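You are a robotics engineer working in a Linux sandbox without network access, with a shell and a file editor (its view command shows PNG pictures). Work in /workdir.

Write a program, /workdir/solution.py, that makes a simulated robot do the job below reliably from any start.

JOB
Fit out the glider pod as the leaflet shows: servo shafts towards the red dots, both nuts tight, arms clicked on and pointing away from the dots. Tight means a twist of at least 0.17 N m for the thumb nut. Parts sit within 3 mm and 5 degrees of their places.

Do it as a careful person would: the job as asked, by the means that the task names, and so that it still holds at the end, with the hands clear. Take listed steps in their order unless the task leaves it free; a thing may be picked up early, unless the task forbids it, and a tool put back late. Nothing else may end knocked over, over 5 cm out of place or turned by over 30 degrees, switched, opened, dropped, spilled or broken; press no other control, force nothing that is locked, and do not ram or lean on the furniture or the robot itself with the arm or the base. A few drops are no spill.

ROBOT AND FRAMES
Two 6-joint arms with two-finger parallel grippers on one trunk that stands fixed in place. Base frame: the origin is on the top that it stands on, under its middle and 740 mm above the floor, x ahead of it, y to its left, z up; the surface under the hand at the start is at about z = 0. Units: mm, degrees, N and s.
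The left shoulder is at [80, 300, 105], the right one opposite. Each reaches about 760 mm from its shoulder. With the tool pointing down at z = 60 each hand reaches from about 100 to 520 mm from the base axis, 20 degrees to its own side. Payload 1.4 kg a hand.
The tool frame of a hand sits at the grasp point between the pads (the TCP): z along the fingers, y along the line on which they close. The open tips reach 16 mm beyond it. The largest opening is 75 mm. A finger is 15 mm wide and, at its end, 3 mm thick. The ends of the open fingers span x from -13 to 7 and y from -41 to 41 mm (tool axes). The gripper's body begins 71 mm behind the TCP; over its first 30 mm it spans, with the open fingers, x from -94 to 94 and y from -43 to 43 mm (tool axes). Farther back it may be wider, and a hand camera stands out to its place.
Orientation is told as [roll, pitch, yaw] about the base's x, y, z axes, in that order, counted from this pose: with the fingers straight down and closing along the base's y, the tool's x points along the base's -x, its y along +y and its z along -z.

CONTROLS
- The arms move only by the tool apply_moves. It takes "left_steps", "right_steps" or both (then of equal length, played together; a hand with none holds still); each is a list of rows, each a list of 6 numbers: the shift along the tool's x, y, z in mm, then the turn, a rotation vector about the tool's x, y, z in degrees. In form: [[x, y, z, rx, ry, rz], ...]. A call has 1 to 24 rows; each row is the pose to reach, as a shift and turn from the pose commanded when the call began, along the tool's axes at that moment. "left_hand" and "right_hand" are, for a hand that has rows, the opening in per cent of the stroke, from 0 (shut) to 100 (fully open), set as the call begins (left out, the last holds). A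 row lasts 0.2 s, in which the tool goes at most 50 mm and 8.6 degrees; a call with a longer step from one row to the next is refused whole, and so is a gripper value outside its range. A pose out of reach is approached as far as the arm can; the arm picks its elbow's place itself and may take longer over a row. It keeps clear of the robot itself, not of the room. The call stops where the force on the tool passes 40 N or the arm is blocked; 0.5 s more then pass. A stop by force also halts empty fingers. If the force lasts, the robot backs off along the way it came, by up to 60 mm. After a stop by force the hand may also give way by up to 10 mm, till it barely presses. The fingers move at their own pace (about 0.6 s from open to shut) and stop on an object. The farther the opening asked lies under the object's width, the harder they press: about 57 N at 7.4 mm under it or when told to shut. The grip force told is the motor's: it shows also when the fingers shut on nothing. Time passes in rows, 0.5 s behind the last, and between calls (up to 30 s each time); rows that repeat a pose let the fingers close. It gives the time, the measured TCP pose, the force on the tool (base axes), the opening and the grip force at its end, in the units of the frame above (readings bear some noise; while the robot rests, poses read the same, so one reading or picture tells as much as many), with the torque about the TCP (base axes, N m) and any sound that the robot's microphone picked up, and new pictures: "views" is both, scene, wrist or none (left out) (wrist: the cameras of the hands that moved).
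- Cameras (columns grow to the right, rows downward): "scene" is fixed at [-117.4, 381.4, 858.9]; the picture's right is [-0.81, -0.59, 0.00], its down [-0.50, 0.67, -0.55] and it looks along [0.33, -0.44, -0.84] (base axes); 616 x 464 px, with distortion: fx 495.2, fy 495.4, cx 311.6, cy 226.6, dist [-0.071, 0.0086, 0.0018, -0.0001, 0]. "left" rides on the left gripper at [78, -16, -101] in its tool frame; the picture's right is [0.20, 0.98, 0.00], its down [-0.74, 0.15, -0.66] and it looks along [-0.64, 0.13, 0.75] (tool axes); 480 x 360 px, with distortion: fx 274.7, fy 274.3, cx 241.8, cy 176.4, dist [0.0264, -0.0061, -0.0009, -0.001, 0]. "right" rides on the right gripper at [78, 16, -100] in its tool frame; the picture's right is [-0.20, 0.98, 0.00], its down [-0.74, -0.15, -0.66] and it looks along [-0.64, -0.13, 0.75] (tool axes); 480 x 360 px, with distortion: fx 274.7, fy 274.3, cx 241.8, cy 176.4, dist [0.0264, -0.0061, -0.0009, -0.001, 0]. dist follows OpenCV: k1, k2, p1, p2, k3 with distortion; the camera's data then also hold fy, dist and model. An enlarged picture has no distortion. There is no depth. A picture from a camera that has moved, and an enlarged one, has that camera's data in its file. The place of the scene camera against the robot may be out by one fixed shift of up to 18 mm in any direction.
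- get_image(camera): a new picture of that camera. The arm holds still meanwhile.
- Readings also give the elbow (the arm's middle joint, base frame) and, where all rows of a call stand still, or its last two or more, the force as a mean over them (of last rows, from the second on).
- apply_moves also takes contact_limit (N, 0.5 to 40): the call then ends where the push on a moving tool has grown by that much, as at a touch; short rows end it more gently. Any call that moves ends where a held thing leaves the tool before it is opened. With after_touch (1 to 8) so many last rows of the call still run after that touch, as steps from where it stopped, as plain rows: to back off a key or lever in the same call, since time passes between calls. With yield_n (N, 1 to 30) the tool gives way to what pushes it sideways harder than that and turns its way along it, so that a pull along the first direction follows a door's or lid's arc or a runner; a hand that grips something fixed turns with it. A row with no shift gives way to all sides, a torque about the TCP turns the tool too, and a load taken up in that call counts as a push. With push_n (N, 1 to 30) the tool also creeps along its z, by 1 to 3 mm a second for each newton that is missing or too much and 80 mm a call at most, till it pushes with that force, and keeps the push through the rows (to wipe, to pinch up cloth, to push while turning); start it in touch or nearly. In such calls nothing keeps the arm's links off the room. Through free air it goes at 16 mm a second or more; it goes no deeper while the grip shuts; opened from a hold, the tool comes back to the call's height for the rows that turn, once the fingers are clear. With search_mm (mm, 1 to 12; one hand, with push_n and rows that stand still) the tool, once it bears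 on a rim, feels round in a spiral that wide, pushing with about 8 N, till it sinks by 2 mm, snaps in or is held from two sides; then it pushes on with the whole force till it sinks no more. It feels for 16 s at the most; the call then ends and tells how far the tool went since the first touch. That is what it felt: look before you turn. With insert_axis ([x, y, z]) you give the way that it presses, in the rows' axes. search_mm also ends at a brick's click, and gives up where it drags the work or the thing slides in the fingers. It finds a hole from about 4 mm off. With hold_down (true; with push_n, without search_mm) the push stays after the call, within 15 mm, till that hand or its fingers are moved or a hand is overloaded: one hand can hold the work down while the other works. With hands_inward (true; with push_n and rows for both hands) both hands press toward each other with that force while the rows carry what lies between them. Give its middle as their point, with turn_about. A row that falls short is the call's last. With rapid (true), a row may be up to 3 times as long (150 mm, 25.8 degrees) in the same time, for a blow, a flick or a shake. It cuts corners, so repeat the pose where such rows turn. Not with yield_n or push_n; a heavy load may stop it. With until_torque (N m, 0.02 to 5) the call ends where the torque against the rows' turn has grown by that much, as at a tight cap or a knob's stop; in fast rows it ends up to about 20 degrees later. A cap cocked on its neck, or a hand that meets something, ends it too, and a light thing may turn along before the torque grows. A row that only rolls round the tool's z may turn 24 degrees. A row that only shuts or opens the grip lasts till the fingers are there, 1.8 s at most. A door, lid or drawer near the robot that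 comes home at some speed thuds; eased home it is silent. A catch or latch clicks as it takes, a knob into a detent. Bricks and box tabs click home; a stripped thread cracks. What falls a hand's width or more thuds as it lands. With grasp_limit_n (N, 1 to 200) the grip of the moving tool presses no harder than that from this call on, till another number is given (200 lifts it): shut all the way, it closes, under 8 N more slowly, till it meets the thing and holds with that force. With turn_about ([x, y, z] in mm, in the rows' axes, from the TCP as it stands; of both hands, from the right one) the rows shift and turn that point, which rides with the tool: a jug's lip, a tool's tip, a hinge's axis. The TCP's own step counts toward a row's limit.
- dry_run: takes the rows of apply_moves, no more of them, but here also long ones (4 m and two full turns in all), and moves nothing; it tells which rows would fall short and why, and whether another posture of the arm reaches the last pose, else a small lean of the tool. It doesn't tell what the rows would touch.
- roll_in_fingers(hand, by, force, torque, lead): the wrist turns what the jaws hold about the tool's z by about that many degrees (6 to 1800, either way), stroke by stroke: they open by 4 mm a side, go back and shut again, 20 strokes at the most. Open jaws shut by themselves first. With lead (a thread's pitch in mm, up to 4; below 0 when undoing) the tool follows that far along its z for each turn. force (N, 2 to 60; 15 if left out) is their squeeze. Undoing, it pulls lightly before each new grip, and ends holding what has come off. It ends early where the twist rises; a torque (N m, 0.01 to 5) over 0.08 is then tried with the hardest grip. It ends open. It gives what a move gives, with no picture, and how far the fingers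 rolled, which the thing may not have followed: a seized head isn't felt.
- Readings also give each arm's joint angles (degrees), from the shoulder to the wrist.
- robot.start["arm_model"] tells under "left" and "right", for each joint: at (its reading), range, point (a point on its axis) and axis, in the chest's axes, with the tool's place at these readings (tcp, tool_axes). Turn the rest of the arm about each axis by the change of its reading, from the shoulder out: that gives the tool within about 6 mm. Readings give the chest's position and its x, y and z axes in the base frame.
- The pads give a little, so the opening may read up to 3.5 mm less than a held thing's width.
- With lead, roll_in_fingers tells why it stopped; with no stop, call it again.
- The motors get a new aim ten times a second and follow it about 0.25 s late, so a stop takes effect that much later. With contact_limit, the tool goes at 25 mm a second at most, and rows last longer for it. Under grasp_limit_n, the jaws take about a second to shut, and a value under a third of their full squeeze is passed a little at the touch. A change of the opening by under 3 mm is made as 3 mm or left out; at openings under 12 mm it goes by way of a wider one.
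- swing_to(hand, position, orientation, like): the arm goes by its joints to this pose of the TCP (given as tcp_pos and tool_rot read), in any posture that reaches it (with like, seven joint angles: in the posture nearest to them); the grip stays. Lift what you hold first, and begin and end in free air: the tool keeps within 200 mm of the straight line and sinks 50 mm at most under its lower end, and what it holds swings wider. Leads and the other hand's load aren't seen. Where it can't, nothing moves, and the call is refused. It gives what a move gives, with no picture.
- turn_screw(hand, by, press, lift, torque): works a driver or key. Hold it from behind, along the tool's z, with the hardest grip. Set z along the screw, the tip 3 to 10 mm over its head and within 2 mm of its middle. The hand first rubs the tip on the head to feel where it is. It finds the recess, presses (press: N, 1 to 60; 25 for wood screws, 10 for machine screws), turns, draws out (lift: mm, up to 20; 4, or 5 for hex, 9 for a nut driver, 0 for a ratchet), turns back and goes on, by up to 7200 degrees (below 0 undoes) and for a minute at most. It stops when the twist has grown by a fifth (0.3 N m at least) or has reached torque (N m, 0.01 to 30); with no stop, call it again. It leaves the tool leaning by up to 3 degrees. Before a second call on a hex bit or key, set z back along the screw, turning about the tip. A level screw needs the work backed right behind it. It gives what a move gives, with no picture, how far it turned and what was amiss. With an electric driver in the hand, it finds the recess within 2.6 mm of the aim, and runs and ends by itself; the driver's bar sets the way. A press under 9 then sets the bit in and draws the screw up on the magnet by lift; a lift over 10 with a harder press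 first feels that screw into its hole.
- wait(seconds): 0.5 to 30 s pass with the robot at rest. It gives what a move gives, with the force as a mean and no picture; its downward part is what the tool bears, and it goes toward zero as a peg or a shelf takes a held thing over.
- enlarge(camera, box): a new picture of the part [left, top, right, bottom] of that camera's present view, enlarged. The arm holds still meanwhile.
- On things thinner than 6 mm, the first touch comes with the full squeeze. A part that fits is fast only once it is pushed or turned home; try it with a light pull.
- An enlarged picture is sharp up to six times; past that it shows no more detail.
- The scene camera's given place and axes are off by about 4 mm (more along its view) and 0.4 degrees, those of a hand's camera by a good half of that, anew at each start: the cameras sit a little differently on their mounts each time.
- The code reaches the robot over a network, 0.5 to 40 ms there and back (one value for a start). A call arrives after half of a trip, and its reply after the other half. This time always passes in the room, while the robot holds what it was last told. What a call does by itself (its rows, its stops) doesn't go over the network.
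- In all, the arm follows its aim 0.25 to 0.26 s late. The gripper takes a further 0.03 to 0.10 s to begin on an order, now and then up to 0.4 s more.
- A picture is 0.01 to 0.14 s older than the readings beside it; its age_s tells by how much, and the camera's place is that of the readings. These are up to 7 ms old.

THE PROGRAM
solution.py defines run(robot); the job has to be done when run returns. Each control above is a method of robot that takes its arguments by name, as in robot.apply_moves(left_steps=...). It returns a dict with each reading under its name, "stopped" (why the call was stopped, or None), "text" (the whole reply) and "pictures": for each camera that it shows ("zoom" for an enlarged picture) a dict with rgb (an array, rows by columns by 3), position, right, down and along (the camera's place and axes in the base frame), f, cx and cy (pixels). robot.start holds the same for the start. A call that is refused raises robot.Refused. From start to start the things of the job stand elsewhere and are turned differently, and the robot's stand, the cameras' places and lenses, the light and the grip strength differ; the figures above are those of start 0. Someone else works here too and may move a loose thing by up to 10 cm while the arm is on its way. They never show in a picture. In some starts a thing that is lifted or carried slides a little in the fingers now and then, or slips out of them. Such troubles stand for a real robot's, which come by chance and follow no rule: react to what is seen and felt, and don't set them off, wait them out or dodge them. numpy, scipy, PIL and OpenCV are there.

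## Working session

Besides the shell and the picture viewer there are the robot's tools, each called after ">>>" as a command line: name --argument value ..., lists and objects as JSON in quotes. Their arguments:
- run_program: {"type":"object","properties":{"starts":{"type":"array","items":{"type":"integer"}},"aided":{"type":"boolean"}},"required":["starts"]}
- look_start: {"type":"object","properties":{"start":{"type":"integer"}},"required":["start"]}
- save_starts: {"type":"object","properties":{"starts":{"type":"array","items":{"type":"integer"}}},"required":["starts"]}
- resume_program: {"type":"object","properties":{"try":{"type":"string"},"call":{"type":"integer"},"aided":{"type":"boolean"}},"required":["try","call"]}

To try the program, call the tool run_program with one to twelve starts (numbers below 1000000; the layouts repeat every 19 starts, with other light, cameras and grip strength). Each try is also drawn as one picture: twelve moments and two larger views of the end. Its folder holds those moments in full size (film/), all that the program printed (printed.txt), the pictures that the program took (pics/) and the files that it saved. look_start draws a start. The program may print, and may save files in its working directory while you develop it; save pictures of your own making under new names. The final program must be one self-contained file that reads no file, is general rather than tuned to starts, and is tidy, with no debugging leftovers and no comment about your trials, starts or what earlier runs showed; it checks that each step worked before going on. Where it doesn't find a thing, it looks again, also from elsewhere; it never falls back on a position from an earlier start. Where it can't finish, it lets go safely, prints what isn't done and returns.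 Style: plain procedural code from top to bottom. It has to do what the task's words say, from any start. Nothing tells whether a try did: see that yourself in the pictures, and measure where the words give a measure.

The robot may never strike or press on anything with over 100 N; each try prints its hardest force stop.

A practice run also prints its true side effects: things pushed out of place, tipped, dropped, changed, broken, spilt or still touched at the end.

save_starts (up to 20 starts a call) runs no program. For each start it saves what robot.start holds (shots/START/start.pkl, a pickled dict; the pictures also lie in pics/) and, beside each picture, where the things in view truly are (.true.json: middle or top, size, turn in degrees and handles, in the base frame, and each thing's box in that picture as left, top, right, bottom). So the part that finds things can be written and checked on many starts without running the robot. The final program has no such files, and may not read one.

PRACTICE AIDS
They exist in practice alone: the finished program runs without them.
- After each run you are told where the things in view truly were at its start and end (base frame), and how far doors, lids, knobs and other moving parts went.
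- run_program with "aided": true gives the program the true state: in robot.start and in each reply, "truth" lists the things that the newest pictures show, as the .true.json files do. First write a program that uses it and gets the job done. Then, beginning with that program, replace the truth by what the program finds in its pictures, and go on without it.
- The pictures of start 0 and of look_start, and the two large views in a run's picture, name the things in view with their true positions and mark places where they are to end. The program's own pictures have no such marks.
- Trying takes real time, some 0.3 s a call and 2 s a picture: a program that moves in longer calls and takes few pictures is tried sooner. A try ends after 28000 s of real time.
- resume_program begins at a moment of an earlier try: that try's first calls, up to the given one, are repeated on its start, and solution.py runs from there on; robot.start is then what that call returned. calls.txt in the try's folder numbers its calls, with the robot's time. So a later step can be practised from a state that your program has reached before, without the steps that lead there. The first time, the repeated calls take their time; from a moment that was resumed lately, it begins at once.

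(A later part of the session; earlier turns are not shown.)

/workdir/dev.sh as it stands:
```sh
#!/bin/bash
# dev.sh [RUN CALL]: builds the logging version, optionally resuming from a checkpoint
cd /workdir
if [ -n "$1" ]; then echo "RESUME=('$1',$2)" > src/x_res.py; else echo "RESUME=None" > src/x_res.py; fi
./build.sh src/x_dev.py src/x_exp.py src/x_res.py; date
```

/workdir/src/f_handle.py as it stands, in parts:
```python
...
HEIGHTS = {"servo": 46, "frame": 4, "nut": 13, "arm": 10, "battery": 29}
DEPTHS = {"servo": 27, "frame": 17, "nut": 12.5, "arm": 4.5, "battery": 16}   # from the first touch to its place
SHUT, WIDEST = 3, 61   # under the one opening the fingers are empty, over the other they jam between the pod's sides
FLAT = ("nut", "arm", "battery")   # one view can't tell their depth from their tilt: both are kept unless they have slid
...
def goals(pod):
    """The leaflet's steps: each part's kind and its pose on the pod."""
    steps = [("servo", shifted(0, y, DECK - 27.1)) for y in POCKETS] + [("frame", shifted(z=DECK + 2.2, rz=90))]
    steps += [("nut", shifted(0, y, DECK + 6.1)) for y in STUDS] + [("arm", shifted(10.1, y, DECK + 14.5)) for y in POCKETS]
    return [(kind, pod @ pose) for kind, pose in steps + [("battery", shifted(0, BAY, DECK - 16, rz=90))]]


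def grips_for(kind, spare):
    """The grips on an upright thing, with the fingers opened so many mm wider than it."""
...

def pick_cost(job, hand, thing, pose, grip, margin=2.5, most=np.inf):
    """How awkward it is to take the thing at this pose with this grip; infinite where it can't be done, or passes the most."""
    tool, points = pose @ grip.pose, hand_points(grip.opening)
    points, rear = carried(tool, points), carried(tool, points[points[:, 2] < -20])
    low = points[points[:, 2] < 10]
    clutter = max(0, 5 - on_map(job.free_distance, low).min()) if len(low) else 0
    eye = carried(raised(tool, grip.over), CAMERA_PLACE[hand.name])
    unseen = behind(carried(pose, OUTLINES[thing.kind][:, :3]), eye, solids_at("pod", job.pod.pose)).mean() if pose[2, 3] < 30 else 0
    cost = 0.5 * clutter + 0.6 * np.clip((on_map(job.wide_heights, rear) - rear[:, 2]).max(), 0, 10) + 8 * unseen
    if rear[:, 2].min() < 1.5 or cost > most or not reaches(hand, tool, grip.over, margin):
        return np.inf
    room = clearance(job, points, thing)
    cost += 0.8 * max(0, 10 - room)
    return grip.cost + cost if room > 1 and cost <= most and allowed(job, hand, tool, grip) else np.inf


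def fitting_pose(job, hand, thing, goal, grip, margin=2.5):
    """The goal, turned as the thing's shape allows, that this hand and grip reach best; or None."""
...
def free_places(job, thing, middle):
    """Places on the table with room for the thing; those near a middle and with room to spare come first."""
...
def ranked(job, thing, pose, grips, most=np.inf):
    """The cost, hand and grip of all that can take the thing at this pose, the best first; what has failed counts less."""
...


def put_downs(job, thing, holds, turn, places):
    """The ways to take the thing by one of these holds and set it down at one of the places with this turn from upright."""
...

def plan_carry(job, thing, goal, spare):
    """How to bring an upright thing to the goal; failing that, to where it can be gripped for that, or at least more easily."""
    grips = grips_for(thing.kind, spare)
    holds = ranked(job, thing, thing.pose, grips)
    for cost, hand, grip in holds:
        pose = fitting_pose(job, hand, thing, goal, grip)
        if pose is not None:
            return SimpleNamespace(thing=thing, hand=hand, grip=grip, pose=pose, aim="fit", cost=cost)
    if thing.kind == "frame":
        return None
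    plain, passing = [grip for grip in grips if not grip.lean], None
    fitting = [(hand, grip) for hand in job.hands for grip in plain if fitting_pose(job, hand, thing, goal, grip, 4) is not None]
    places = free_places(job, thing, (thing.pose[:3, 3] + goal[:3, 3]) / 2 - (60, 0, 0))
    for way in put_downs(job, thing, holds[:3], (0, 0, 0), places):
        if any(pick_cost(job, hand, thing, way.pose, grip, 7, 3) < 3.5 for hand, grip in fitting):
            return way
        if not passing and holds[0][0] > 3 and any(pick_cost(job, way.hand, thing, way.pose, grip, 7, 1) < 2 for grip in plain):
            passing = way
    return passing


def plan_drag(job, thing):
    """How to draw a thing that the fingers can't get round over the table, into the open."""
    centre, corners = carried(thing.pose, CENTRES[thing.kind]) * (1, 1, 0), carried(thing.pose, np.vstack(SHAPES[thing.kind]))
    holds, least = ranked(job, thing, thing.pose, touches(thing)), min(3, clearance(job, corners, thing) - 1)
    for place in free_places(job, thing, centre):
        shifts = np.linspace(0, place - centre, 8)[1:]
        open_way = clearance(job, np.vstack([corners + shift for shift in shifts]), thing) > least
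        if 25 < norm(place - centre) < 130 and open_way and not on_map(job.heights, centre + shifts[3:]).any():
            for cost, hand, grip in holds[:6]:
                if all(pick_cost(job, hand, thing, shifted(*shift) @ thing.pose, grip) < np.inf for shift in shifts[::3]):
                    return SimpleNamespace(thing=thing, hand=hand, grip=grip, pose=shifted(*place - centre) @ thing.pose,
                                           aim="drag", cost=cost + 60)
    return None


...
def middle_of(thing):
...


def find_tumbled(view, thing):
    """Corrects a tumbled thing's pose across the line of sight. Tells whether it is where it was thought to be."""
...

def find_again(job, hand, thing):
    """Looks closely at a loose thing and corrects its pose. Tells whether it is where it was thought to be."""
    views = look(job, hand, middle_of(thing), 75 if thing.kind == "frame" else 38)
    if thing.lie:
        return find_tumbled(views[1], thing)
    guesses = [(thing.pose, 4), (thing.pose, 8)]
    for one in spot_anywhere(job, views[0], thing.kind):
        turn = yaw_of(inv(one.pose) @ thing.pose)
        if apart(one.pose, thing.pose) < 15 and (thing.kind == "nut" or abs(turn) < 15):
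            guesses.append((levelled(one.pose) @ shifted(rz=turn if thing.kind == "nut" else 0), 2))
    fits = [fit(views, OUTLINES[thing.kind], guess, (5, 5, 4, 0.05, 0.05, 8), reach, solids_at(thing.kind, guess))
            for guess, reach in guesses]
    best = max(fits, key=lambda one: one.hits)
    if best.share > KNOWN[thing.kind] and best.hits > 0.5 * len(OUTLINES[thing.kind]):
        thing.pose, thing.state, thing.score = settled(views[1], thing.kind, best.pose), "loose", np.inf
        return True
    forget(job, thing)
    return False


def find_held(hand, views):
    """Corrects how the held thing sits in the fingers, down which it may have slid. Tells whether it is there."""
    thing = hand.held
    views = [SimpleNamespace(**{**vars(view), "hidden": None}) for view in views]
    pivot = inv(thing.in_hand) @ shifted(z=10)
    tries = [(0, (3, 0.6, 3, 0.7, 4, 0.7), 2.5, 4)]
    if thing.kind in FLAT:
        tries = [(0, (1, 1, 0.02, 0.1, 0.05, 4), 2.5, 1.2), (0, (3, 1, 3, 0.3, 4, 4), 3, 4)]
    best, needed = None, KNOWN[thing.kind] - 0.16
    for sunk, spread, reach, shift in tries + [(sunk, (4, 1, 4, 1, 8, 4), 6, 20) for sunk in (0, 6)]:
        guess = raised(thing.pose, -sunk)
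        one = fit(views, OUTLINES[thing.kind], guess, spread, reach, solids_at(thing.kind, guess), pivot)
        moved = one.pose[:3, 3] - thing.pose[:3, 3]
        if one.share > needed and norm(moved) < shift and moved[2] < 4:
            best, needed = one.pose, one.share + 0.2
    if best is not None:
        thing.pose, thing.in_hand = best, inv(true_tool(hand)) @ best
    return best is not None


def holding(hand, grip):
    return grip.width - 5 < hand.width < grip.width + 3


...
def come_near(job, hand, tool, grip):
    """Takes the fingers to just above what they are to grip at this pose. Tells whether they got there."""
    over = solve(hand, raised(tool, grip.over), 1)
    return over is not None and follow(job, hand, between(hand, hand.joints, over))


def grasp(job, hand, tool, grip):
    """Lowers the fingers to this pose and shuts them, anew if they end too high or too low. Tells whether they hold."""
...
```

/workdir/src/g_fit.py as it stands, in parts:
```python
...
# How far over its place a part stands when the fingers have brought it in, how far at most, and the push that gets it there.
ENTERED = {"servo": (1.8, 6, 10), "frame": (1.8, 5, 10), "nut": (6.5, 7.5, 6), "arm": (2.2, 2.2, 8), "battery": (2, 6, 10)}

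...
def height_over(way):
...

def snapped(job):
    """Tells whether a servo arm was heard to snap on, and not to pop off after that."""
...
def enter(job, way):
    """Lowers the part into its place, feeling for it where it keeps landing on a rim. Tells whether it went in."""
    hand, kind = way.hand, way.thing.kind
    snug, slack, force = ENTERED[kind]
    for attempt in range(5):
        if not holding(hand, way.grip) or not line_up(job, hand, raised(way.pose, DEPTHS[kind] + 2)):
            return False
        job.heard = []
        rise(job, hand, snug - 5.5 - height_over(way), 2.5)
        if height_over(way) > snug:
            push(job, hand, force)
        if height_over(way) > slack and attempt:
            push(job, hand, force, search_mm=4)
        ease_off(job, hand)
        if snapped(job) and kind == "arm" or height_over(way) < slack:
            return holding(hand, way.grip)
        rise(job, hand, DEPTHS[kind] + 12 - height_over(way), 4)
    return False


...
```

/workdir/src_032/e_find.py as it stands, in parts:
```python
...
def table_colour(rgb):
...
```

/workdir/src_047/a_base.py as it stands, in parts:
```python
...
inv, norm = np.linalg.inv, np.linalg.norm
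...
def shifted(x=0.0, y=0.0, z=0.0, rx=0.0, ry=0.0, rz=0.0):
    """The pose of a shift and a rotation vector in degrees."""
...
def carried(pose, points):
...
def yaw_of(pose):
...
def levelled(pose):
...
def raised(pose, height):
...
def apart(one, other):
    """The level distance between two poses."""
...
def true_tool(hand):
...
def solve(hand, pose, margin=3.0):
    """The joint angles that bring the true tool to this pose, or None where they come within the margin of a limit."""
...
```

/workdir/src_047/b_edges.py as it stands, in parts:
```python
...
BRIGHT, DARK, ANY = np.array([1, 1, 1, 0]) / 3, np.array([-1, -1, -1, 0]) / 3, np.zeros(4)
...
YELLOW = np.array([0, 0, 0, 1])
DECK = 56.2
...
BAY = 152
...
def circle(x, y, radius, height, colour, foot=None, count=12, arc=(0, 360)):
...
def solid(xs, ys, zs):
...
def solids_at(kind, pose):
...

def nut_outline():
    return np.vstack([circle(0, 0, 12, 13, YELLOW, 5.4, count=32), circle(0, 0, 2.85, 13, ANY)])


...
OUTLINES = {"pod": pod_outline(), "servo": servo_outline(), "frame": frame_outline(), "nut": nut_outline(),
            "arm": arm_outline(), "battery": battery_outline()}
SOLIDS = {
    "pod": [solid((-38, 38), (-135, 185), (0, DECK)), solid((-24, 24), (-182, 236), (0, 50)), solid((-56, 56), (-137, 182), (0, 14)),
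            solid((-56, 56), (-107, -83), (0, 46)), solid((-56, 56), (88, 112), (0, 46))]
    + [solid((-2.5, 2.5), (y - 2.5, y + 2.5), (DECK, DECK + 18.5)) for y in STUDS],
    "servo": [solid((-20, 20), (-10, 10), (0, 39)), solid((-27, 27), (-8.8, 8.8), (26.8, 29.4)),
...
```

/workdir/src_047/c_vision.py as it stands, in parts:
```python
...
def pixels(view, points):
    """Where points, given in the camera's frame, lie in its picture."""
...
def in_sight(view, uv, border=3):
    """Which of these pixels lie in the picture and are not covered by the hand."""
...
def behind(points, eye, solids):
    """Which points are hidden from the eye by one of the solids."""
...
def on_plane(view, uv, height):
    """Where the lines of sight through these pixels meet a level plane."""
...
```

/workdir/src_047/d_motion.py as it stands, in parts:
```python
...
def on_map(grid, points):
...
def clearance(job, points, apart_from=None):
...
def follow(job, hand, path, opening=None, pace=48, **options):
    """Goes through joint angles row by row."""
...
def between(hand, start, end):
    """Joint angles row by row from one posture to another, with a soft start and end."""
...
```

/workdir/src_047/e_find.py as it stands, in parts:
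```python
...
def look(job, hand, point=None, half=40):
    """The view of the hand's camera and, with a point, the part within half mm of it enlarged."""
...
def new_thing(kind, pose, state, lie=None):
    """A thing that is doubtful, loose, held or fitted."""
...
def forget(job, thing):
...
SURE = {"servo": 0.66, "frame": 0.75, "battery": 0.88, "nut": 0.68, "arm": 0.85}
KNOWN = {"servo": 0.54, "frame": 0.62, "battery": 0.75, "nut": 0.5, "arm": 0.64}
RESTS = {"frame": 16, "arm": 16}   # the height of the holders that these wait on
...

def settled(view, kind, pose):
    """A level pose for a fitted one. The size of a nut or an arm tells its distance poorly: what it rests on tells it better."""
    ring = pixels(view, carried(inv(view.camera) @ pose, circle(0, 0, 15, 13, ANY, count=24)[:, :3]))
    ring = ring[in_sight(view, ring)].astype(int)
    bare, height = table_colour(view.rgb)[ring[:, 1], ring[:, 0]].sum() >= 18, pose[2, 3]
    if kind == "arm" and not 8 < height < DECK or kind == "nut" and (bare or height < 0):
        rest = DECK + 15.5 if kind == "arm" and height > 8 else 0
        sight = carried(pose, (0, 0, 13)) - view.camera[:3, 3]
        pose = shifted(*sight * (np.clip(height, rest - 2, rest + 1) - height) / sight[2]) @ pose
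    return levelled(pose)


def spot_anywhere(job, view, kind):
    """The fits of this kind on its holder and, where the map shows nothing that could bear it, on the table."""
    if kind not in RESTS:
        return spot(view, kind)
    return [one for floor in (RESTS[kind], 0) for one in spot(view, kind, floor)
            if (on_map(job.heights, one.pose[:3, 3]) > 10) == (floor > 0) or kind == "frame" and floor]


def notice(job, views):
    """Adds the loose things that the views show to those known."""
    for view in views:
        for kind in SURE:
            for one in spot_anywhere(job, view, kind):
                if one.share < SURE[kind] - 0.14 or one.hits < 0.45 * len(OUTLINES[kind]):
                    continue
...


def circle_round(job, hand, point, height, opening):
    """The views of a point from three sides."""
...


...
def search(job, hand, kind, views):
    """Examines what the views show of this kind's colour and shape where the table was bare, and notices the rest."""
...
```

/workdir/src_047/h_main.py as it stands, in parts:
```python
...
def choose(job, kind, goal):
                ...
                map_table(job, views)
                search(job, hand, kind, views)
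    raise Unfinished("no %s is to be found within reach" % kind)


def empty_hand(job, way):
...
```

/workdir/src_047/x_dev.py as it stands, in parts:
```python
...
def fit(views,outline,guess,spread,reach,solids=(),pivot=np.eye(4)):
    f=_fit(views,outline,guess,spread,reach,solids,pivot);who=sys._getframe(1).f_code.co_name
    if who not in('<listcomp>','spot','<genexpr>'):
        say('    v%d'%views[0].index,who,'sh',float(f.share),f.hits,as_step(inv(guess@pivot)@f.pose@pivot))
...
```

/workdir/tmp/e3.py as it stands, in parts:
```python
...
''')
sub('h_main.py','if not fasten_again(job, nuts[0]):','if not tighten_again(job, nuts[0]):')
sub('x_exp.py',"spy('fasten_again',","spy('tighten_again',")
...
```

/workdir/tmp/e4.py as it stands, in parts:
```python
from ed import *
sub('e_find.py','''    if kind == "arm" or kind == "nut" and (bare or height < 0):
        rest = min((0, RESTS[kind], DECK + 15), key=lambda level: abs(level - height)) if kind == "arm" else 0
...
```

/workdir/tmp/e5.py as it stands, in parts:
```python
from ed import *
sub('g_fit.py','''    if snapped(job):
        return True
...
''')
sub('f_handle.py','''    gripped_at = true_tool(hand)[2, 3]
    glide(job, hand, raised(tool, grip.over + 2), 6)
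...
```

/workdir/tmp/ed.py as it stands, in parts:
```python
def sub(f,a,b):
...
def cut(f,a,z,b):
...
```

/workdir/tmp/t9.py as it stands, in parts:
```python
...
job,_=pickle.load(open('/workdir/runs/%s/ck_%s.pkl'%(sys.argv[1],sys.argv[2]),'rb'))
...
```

View /workdir/tmp/a.png

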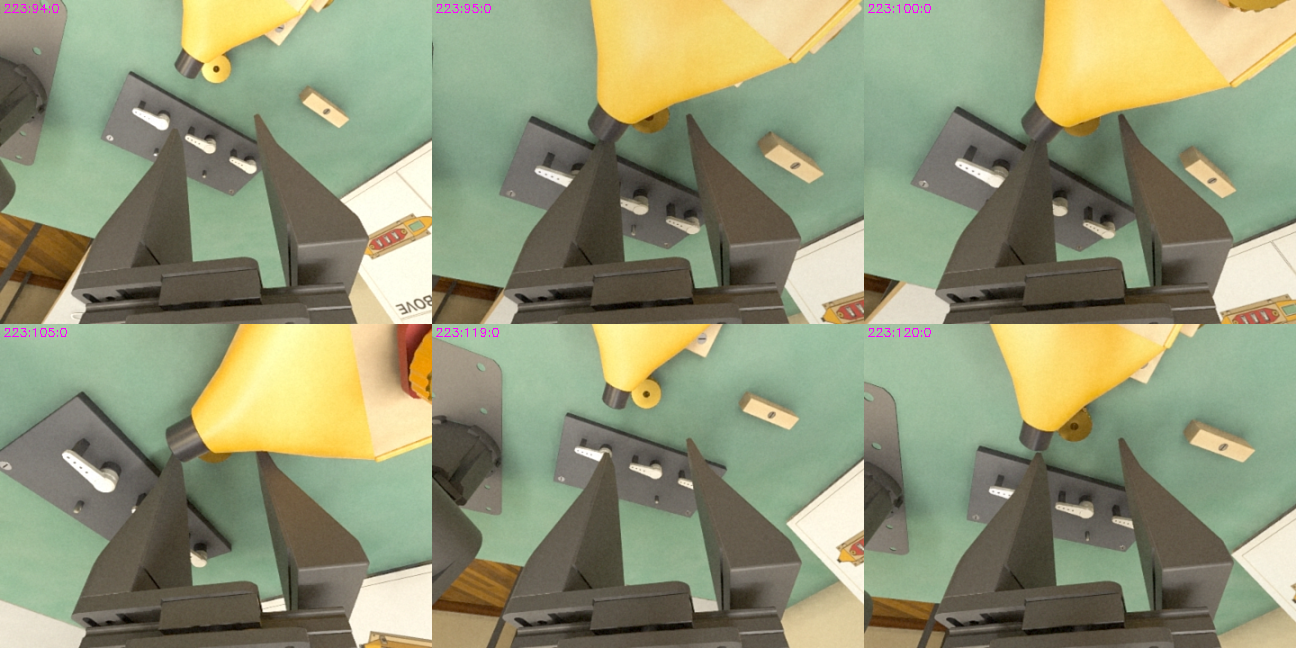

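```bash
cd /workdir/tmp && cat > e1.py <<'E'
from ed import *
# pod solids
sub('b_edges.py','''    "pod": [solid((-38, 38), (-135, 185), (0, DECK)), solid((-24, 24), (-182, 236), (0, 50)), solid((-56, 56), (-137, 182), (0, 14)),
            solid((-56, 56), (-107, -83), (0, 46)), solid((-56, 56), (88, 112), (0, 46))]
''','''    "pod": [solid((-x, x), ys, (0, top)) for x, ys, top in (
        (9, (-185, -165), 46), (19, (-165, -150), 52), (27, (-150, -135), 55), (38, (-135, 185), DECK), (24, (185, 236), 50),
        (56, (-137, 182), 14), (56, (-107, -83), 46), (56, (88, 112), 46))]
''')
# settled, notice
cut('e_find.py','def settled(','def spot_anywhere','''def behind_pod(job, points, eye):
    return behind(points, eye, solids_at("pod", job.pod.pose))


def settled(job, view, kind, pose):
    """A level pose for a fitted one. The size of a nut or an arm tells its distance poorly: what it rests on tells it better."""
    around = pixels(view, carried(inv(view.camera) @ pose, circle(0, 0, 15, 13, ANY, count=24)[:, :3]))
    columns, rows = np.clip(around, 0, np.array(view.rgb.shape[1::-1]) - 1).astype(int).T
    table = table_colour(view.rgb)[rows, columns] & in_sight(view, around)
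    bare, height = (table | behind_pod(job, on_plane(view, around, 0), view.camera[:3, 3])).sum() >= 18, pose[2, 3]
    if kind == "arm" and not 8 < height < DECK or kind == "nut" and (bare and height < 30 or height < 0):
        rest = DECK + 15.5 if kind == "arm" and height > 8 else 0
        sight = carried(pose, (0, 0, 13)) - view.camera[:3, 3]
        pose = shifted(*sight * (np.clip(height, rest - 2, rest + 1) - height) / sight[2]) @ pose
    return levelled(pose)


''')
cut('e_find.py','def notice(','def circle_round','''def note(job, view, kind, fits, leeway=0.14):
    """Adds fits of this kind to the things known; those that fall short of sure by no more than the leeway as doubtful."""
    for one in fits:
        taken = one.share < SURE[kind] - 0.14 and clearance(job, carried(one.pose, [(0, 0, 5)])) < 12
        if one.share < SURE[kind] - leeway or one.hits < 0.45 * len(OUTLINES[kind]) or taken:
            continue
        same = [t for t in job.things if t.kind == kind and apart(t.pose, one.pose) < (32 if t.lie else 16)]
        if not same:
            same = [new_thing(kind, one.pose, "doubtful")]
            job.things += same
        thing, score = same[0], one.hits * one.share / norm(view.camera[:3, 3] - one.pose[:3, 3])
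        if thing.state == "doubtful" and one.share > SURE[kind]:
            thing.state, thing.score = "loose", 0
        if thing.state in ("doubtful", "loose") and score > thing.score:
            thing.pose, thing.score = settled(job, view, kind, one.pose), score


def notice(job, views, kinds=tuple(SURE), leeway=0.14):
    """Adds the loose things that the views show to those known."""
    for view in views:
        for kind in kinds:
            note(job, view, kind, spot_anywhere(job, view, kind), leeway)


''')
sub('h_main.py','''                search(job, hand, kind, views)
''','''                search(job, hand, kind, views)
                if turned != 6:
                    notice(job, views, [kind], SURE[kind] - KNOWN[kind] + 0.04)
''')
sub('f_handle.py','''    unseen = behind(carried(pose, OUTLINES[thing.kind][:, :3]), eye, solids_at("pod", job.pod.pose)).mean() if pose[2, 3] < 30 else 0
    cost = 0.5 * clutter + 0.6 * np.clip((on_map(job.wide_heights, rear) - rear[:, 2]).max(), 0, 10) + 8 * unseen
''','''    cost = 0.5 * clutter + 0.6 * np.clip((on_map(job.wide_heights, rear) - rear[:, 2]).max(), 0, 10)
    cost += 8 * unseen(job, thing.kind, pose, eye)
''')
sub('f_handle.py','''    cost += 0.8 * max(0, 10 - room)
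''','''    cost += 0.8 * max(0, 10 - room) + 2 * max(0, 4 - room)
''')
sub('f_handle.py','''def pick_cost(''','''def unseen(job, kind, pose, eye):
    """The share of a thing beside the pod that the pod hides from the eye."""
    return behind_pod(job, carried(pose, OUTLINES[kind][:, :3]), eye).mean() if pose[2, 3] < 30 else 0


def pick_cost(''')
cut('f_handle.py','def plan_carry(','def plan_drag','''def plan_carry(job, thing, goal, spare):
    """How to bring an upright thing to the goal; failing a good way, to where it can be gripped for that, or at least more easily."""
    grips, direct, passing = grips_for(thing.kind, spare), None, None
    holds = ranked(job, thing, thing.pose, grips)
    for cost, hand, grip in holds:
        pose = fitting_pose(job, hand, thing, goal, grip)
        if pose is not None:
            direct = SimpleNamespace(thing=thing, hand=hand, grip=grip, pose=pose, aim="fit", cost=cost)
            break
    if thing.kind == "frame" or direct and direct.cost - direct.grip.cost < holds[0][0] + 5:
        return direct
    plain = [grip for grip in grips if not grip.lean]
    fitting = [(hand, grip) for hand in job.hands for grip in plain if fitting_pose(job, hand, thing, goal, grip, 4) is not None]
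    places = free_places(job, thing, (thing.pose[:3, 3] + goal[:3, 3]) / 2 - (60, 0, 0))
    for way in put_downs(job, thing, holds[:3], (0, 0, 0), places):
        if any(pick_cost(job, hand, thing, way.pose, grip, 7, 3) < 3.5 for hand, grip in fitting):
            return way
        if not passing and holds[0][0] > 3 and any(pick_cost(job, way.hand, thing, way.pose, grip, 7, 1) < 2 for grip in plain):
            passing = way
    return direct or passing


''')
cut('f_handle.py','def find_again(','def holding','''def find_again(job, hand, thing):
    """Looks closely at a loose thing and corrects its pose. Tells whether it is, as far as shows, where it was thought to be."""
    views = look(job, hand, middle_of(thing), 75 if thing.kind == "frame" else 38)
    if thing.lie:
        return find_tumbled(views[1], thing)
    guesses, spotted = [(thing.pose, 4), (thing.pose, 8)], spot_anywhere(job, views[0], thing.kind)
    for one in spotted:
        turn = yaw_of(inv(one.pose) @ thing.pose)
        if apart(one.pose, thing.pose) < 15 and (thing.kind == "nut" or abs(turn) < 15):
            guesses.append((levelled(one.pose) @ shifted(rz=turn if thing.kind == "nut" else 0), 2))
    if thing.kind in RESTS:   # its neighbours on the holder show better from here than from afar
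        note(job, views[0], thing.kind, [one for one in spotted if 30 < apart(one.pose, thing.pose) < 120], 0)
    fits = [fit(views, OUTLINES[thing.kind], guess, (5, 5, 4, 0.05, 0.05, 8), reach, solids_at(thing.kind, guess))
            for guess, reach in guesses]
    best = max(fits, key=lambda one: one.hits)
    if best.share > KNOWN[thing.kind] and best.hits > 0.5 * len(OUTLINES[thing.kind]):
        thing.pose, thing.state, thing.score = settled(job, views[1], thing.kind, best.pose), "loose", np.inf
        return True
    if thing.state == "loose" and unseen(job, thing.kind, thing.pose, views[0].camera[:3, 3]) > 0.3:
        return True
    forget(job, thing)
    return False


def find_held(hand, views):
    """Corrects how the held thing sits in the fingers, down which it may have slid. Tells whether it is there."""
    thing = hand.held
    views = [SimpleNamespace(**{**vars(view), "hidden": None}) for view in views]
    pivot = inv(thing.in_hand) @ shifted(z=10)
    tries = [(0, (3, 0.6, 3, 0.7, 4, 0.7), 2.5, 4)]
    if thing.kind in FLAT:
        tries = [(0, (1, 1, 0.02, 0.1, 0.05, 4), 2.5, 1.2), (0, (3, 1, 3, 0.3, 4, 4), 3, 4)]
    best, needed, outlines = None, KNOWN[thing.kind] - 0.16, [OUTLINES[thing.kind]]
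    if thing.kind == "nut":   # the yellow pod behind it leaves its rim no telling colour
        needed, outlines = 0.3, outlines + [nut_outline(ANY)]
    for sunk, spread, reach, shift in tries + [(sunk, (4, 1, 4, 1, 8, 4), 6, 20) for sunk in (0, 6)]:
        guess = raised(thing.pose, -sunk)
        fits = [fit(views, outline, guess, spread, reach, solids_at(thing.kind, guess), pivot) for outline in outlines]
        one = max(fits, key=lambda fitted: fitted.share)
        moved = one.pose[:3, 3] - thing.pose[:3, 3]
        if one.share > needed and norm(moved) < shift and moved[2] < 4:
            best, needed = one.pose, one.share + 0.2
    if best is not None:
        thing.pose, thing.in_hand = best, inv(true_tool(hand)) @ best
    return best is not None


''')
sub('b_edges.py','''def nut_outline():
    return np.vstack([circle(0, 0, 12, 13, YELLOW, 5.4, count=32)''','''def nut_outline(rim=YELLOW):
    return np.vstack([circle(0, 0, 12, 13, rim, 5.4, count=32)''')
sub('f_handle.py','''    over = solve(hand, raised(tool, grip.over), 1)
    return over is not None and follow(job, hand, between(hand, hand.joints, over))
''','''    over = solve(hand, raised(tool, grip.over), 1)
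    if over is None or not follow(job, hand, between(hand, hand.joints, over), pace=15):
        return False
    return true_tool(hand)[2, 3] < tool[2, 3] + grip.over + 9
''')
sub('f_handle.py','shifted(0, BAY, DECK - 16, rz=90)','shifted(0, BAY, DECK - 14.3, rz=90)')
sub('f_handle.py','"battery": 16}   # from','"battery": 14.5}   # from')
sub('g_fit.py','"battery": (2, 6, 10)}','"battery": (1.5, 5, 10)}')
sub('g_fit.py','''        if snapped(job) and kind == "arm" or height_over(way) < slack:
            return holding(hand, way.grip)
''','''        sunk = height_over(way) < slack + attempt * (kind == "arm")   # how high an arm sits in the fingers shows poorly
        if snapped(job) and kind == "arm" or sunk and apart(way.thing.pose, way.pose) < 4:
            return holding(hand, way.grip)
''')
E
python e1.py && cd .. && sed -i "s/if who not in('<listcomp>','spot','<genexpr>')/if who=='<listcomp>': who=sys._getframe(2).f_code.co_name\n    if who not in('spot','<genexpr>')/" src/x_dev.py && python -V && sed -n 20,32p src/x_dev.py && ./dev.sh 047_start223 615 && cd tmp && OMP_NUM_THREADS=1 python t9.py 047_start223 615 nut 1;  OMP_NUM_THREADS=1 python t9.py 047_start223 660 nut 1
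```

```text
Python 3.13.15
def look(*a,**k):
    v=_look(*a,**k);VIEWS.append([SimpleNamespace(**{**vars(x),'rgb':None,'channels':None,'hand':x.hand.name,'hidden':cv2.imencode('.png',x.hidden.astype(np.uint8))[1]}) for x in v])
    for x in v: x.index=len(VIEWS)-1
    return v
_fit=fit
def fit(views,outline,guess,spread,reach,solids=(),pivot=np.eye(4)):
    f=_fit(views,outline,guess,spread,reach,solids,pivot);who=sys._getframe(1).f_code.co_name
    if who=='<listcomp>': who=sys._getframe(2).f_code.co_name
    if who not in('spot','<genexpr>'):
        say('    v%d'%views[0].index,who,'sh',float(f.share),f.hits,as_step(inv(guess@pivot)@f.pose@pivot))
        FITS.append(dict(view=views[0].index,who=who,cams=[v.camera for v in views],outline=outline,guess=guess,spread=spread,reach=reach,solids=list(solids),pivot=pivot,pose=f.pose))
    return f
def dump(job):
2029 solution.py
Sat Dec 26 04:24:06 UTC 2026
[ 214.4  -174.37    6.07]
19 [(np.float64(7.5), 'r', 0, -43, False), (np.float64(8.4), 'r', -12, -43, False), (np.float64(10.2), 'r', -12, -23, False), (np.float64(11.0), 'r', 0, -23, False), (np.float64(12.5), 'r', 24, 136, False), (np.float64(13.6), 'r', -24, -43, False), (np.float64(14.1), 'r', -24, -23, False), (np.float64(17.2), 'r', -37, -23, False), (np.float64(19.7), 'l', 12, -43, False), (np.float64(20.2), 'r', 12, -43, False), (np.float64(23.7), 'r', -37, -43, False), (np.float64(25.6), 'r', -37, -3, False)]
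9 [(np.float64(8.4), 'r', -12, -23, False), (np.float64(11.0), 'r', 0, -23, False), (np.float64(13.4), 'r', 0, -43, False), (np.float64(13.8), 'r', -24, -23, False), (np.float64(14.1), 'r', -12, -43, False), (np.float64(16.7), 'r', -37, -23, False), (np.float64(18.7), 'r', -24, -43, False), (np.float64(22.7), 'r', -37, -43, False)]
plan ('right', 0, 43, 'stop', np.float64(27.517353601923435), array([  90., -120.,    0.])) 0.9113426208496094
[ 215.42 -170.49   -2.  ]
19 [(np.float64(10.7), 'r', -12, -36, False), (np.float64(13.3), 'r', 0, -36, True), (np.float64(19.0), 'r', -24, -36, False), (np.float64(19.6), 'r', -37, -36, False), (np.float64(23.4), 'r', -12, -16, False), (np.float64(23.7), 'r', -24, -16, False), (np.float64(27.5), 'r', -37, -16, False)]
9 [(np.float64(15.1), 'r', -12, -16, False), (np.float64(15.2), 'r', -24, -16, False), (np.float64(19.2), 'r', -37, -16, False), (np.float64(23.2), 'r', -24, -36, False), (np.float64(25.9), 'r', -37, -36, False)]
plan ('right', 0, 43, 'fit', np.float64(13.332022523346817), array([187.39,  95.66,  62.3 ])) 0.7372722625732422
```

>>> resume_program --try "047_start223" --call 615

```text
start 223: the program ran to its end; ended at 1323 s after 504 calls; force stops 0; side effects: none; picture: runs/048_start223/film.png
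truly, at the start (base frame, mm): standard servo middle [294.0, 269.0, 23.0], turned -69.0 degrees; standard servo middle [398.0, 82.0, 23.0], turned -25.0 degrees; standard servo middle [349.0, -248.0, 23.0], turned 105.0 degrees; clamp frame middle [314.0, -85.0, 18.0], turned -90.0 degrees; receiver battery middle [405.0, 218.0, 15.0], turned 173.0 degrees; servo arm middle [182.0, -243.0, 21.0], turned -90.0 degrees; servo arm middle [234.0, -243.0, 21.0], turned -90.0 degrees; servo arm middle [286.0, -243.0, 21.0], turned -90.0 degrees; thumb nut middle [227.0, -306.0, 15.0], turned 144.0 degrees; top spar middle [294.0, 343.0, 15.0], turned 0.0 degrees; top spar middle [294.0, 374.0, 15.0], turned 0.0 degrees; trailing edge strip middle [294.0, 405.0, 18.0], turned 0.0 degrees; leading edge strip middle [294.0, 436.0, 20.0], turned 0.0 degrees; slotted spar middle [294.0, 467.0, 19.0], turned 0.0 degrees; slotted spar middle [294.0, 498.0, 19.0], turned 0.0 degrees; glider leaflet middle [538.0, -63.0, 133.0], turned -90.0 degrees
truly, at the end (base frame, mm): standard servo middle [185.0, 0.0, 53.0], turned -90.0 degrees; standard servo middle [185.0, 45.0, 53.0], turned -90.0 degrees; standard servo middle [185.0, -45.0, 53.0], turned -90.0 degrees; clamp frame middle [185.0, 1.0, 60.0], turned -90.0 degrees; receiver battery middle [184.0, 152.0, 57.0], turned 90.0 degrees; servo arm middle [185.0, 0.0, 76.0], turned -90.0 degrees; servo arm middle [185.0, -45.0, 76.0], turned -90.0 degrees; servo arm middle [185.0, 46.0, 76.0], turned -92.0 degrees; thumb nut middle [185.0, 90.0, 69.0], turned 138.0 degrees; thumb nut middle [185.0, -90.0, 69.0], turned -111.0 degrees; top spar middle [294.0, 374.0, 15.0], turned 0.0 degrees; trailing edge strip middle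 [294.0, 405.0, 18.0], turned 0.0 degrees; top spar middle [294.0, 343.0, 15.0], turned 0.0 degrees; leading edge strip middle [294.0, 436.0, 20.0], turned 0.0 degrees; slotted spar middle [294.0, 467.0, 19.0], turned 0.0 degrees; slotted spar middle [294.0, 498.0, 19.0], turned 0.0 degrees
The pod is fitted out.
```

```bash
cd /workdir && python tmp/sm.py 048 900; head -40 runs/048_start223/log.txt | cut -c1-200 | grep -v find_held; cp -r src src_048; ./dev.sh
```

```text
223 The pod is fitted out. ::  |n#634R relay  |n#662L g  |a#828R  |a#889R  |a#940R  |b#1001L/12 STOP(#1019 the held thing left the tool; the commanded pose)  |b#1051L
WAY #634 nut right 24 0 False o43 [ 214.4  -174.37    6.07] 116.03 
    v0 find_again sh 0.16 14 [ 1.14 -2.    0.65  0.   -0.   -0.  ]
    v0 find_again sh 0.60 53 [ 3.91 -0.6  -3.81  0.    0.    0.  ]
  #639 near True [ 28.5 -13.8 136.3  55.4  90.   73.1] [-1.52 -0.35  0.11 -0.2   0.08  0.07] F [ 0.2 -0.3  1.7] M [-0.02  0.06  0.01] w 42.90 0.00 t 722.40
    v1 find_again sh 0.47 41 [-0.49 -0.17 -2.72  0.   -0.    0.  ]
    v1 find_again sh 0.49 43 [-0.68 -0.18 -2.97  0.   -0.    0.  ]
    shut dz -0.51 [ 0.73 -2.3   0.49] 23.50
  #649 pick True  F [-0.4  0.4 -1.8] M [-0.03 -0.02 -0.02] w 23.50 52.10 t 728.60
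  low 65 65 65 30 30 30 30 30 30 30 30 30 30 30 30 30 30 30 30 30 24 14
    v4 find_again sh 0.90 79 [ 0.36  0.19  0.69  0.   -0.    0.  ]
    v4 find_again sh 0.91 80 [ 0.31  0.18  0.63  0.   -0.    0.  ]
    v4 find_again sh 0.91 80 [ 0.61 -0.06  1.26  0.   -0.   -0.  ]
  #662 put True at [300.  60.   0.]  F [-0.7  0.9 -0.4] M [ 0.   -0.03 -0.01] w 35.40 0.10 t 741.80
WAY #662 nut left 24 0 True o43 [299.72  59.4    0.05] -143.48 
    v5 find_again sh 0.86 76 [-0.38  0.45  2.97 -0.   -0.   -0.  ]
    v5 find_again sh 0.85 75 [-0.37  0.45  2.97 -0.   -0.   -0.  ]
    v5 find_again sh 0.85 75 [-0.81 -0.87  1.68 -0.   -0.   -0.  ]
  #669 near True [ 51.9  24.   95.5  60.5  90.2 -51.1] [-1.76  1.55  0.06 -0.04 -0.04 -0.09] F [ 3.2 -1.9  0.9] M [0.06 0.   0.02] w 42.90 0.10 t 757.90
    v6 find_again sh 0.76 67 [ 0.74  0.96 -2.14 -0.   -0.    0.  ]
    v6 find_again sh 0.76 67 [ 0.73  0.95 -2.13 -0.   -0.    0.  ]
    v6 find_again sh 0.74 65 [-0.5  -0.5   1.23 -0.   -0.    0.  ]
    shut dz -1.37 [0.48 0.03 1.17] 23.50
2029 solution.py
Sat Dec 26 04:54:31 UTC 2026
```

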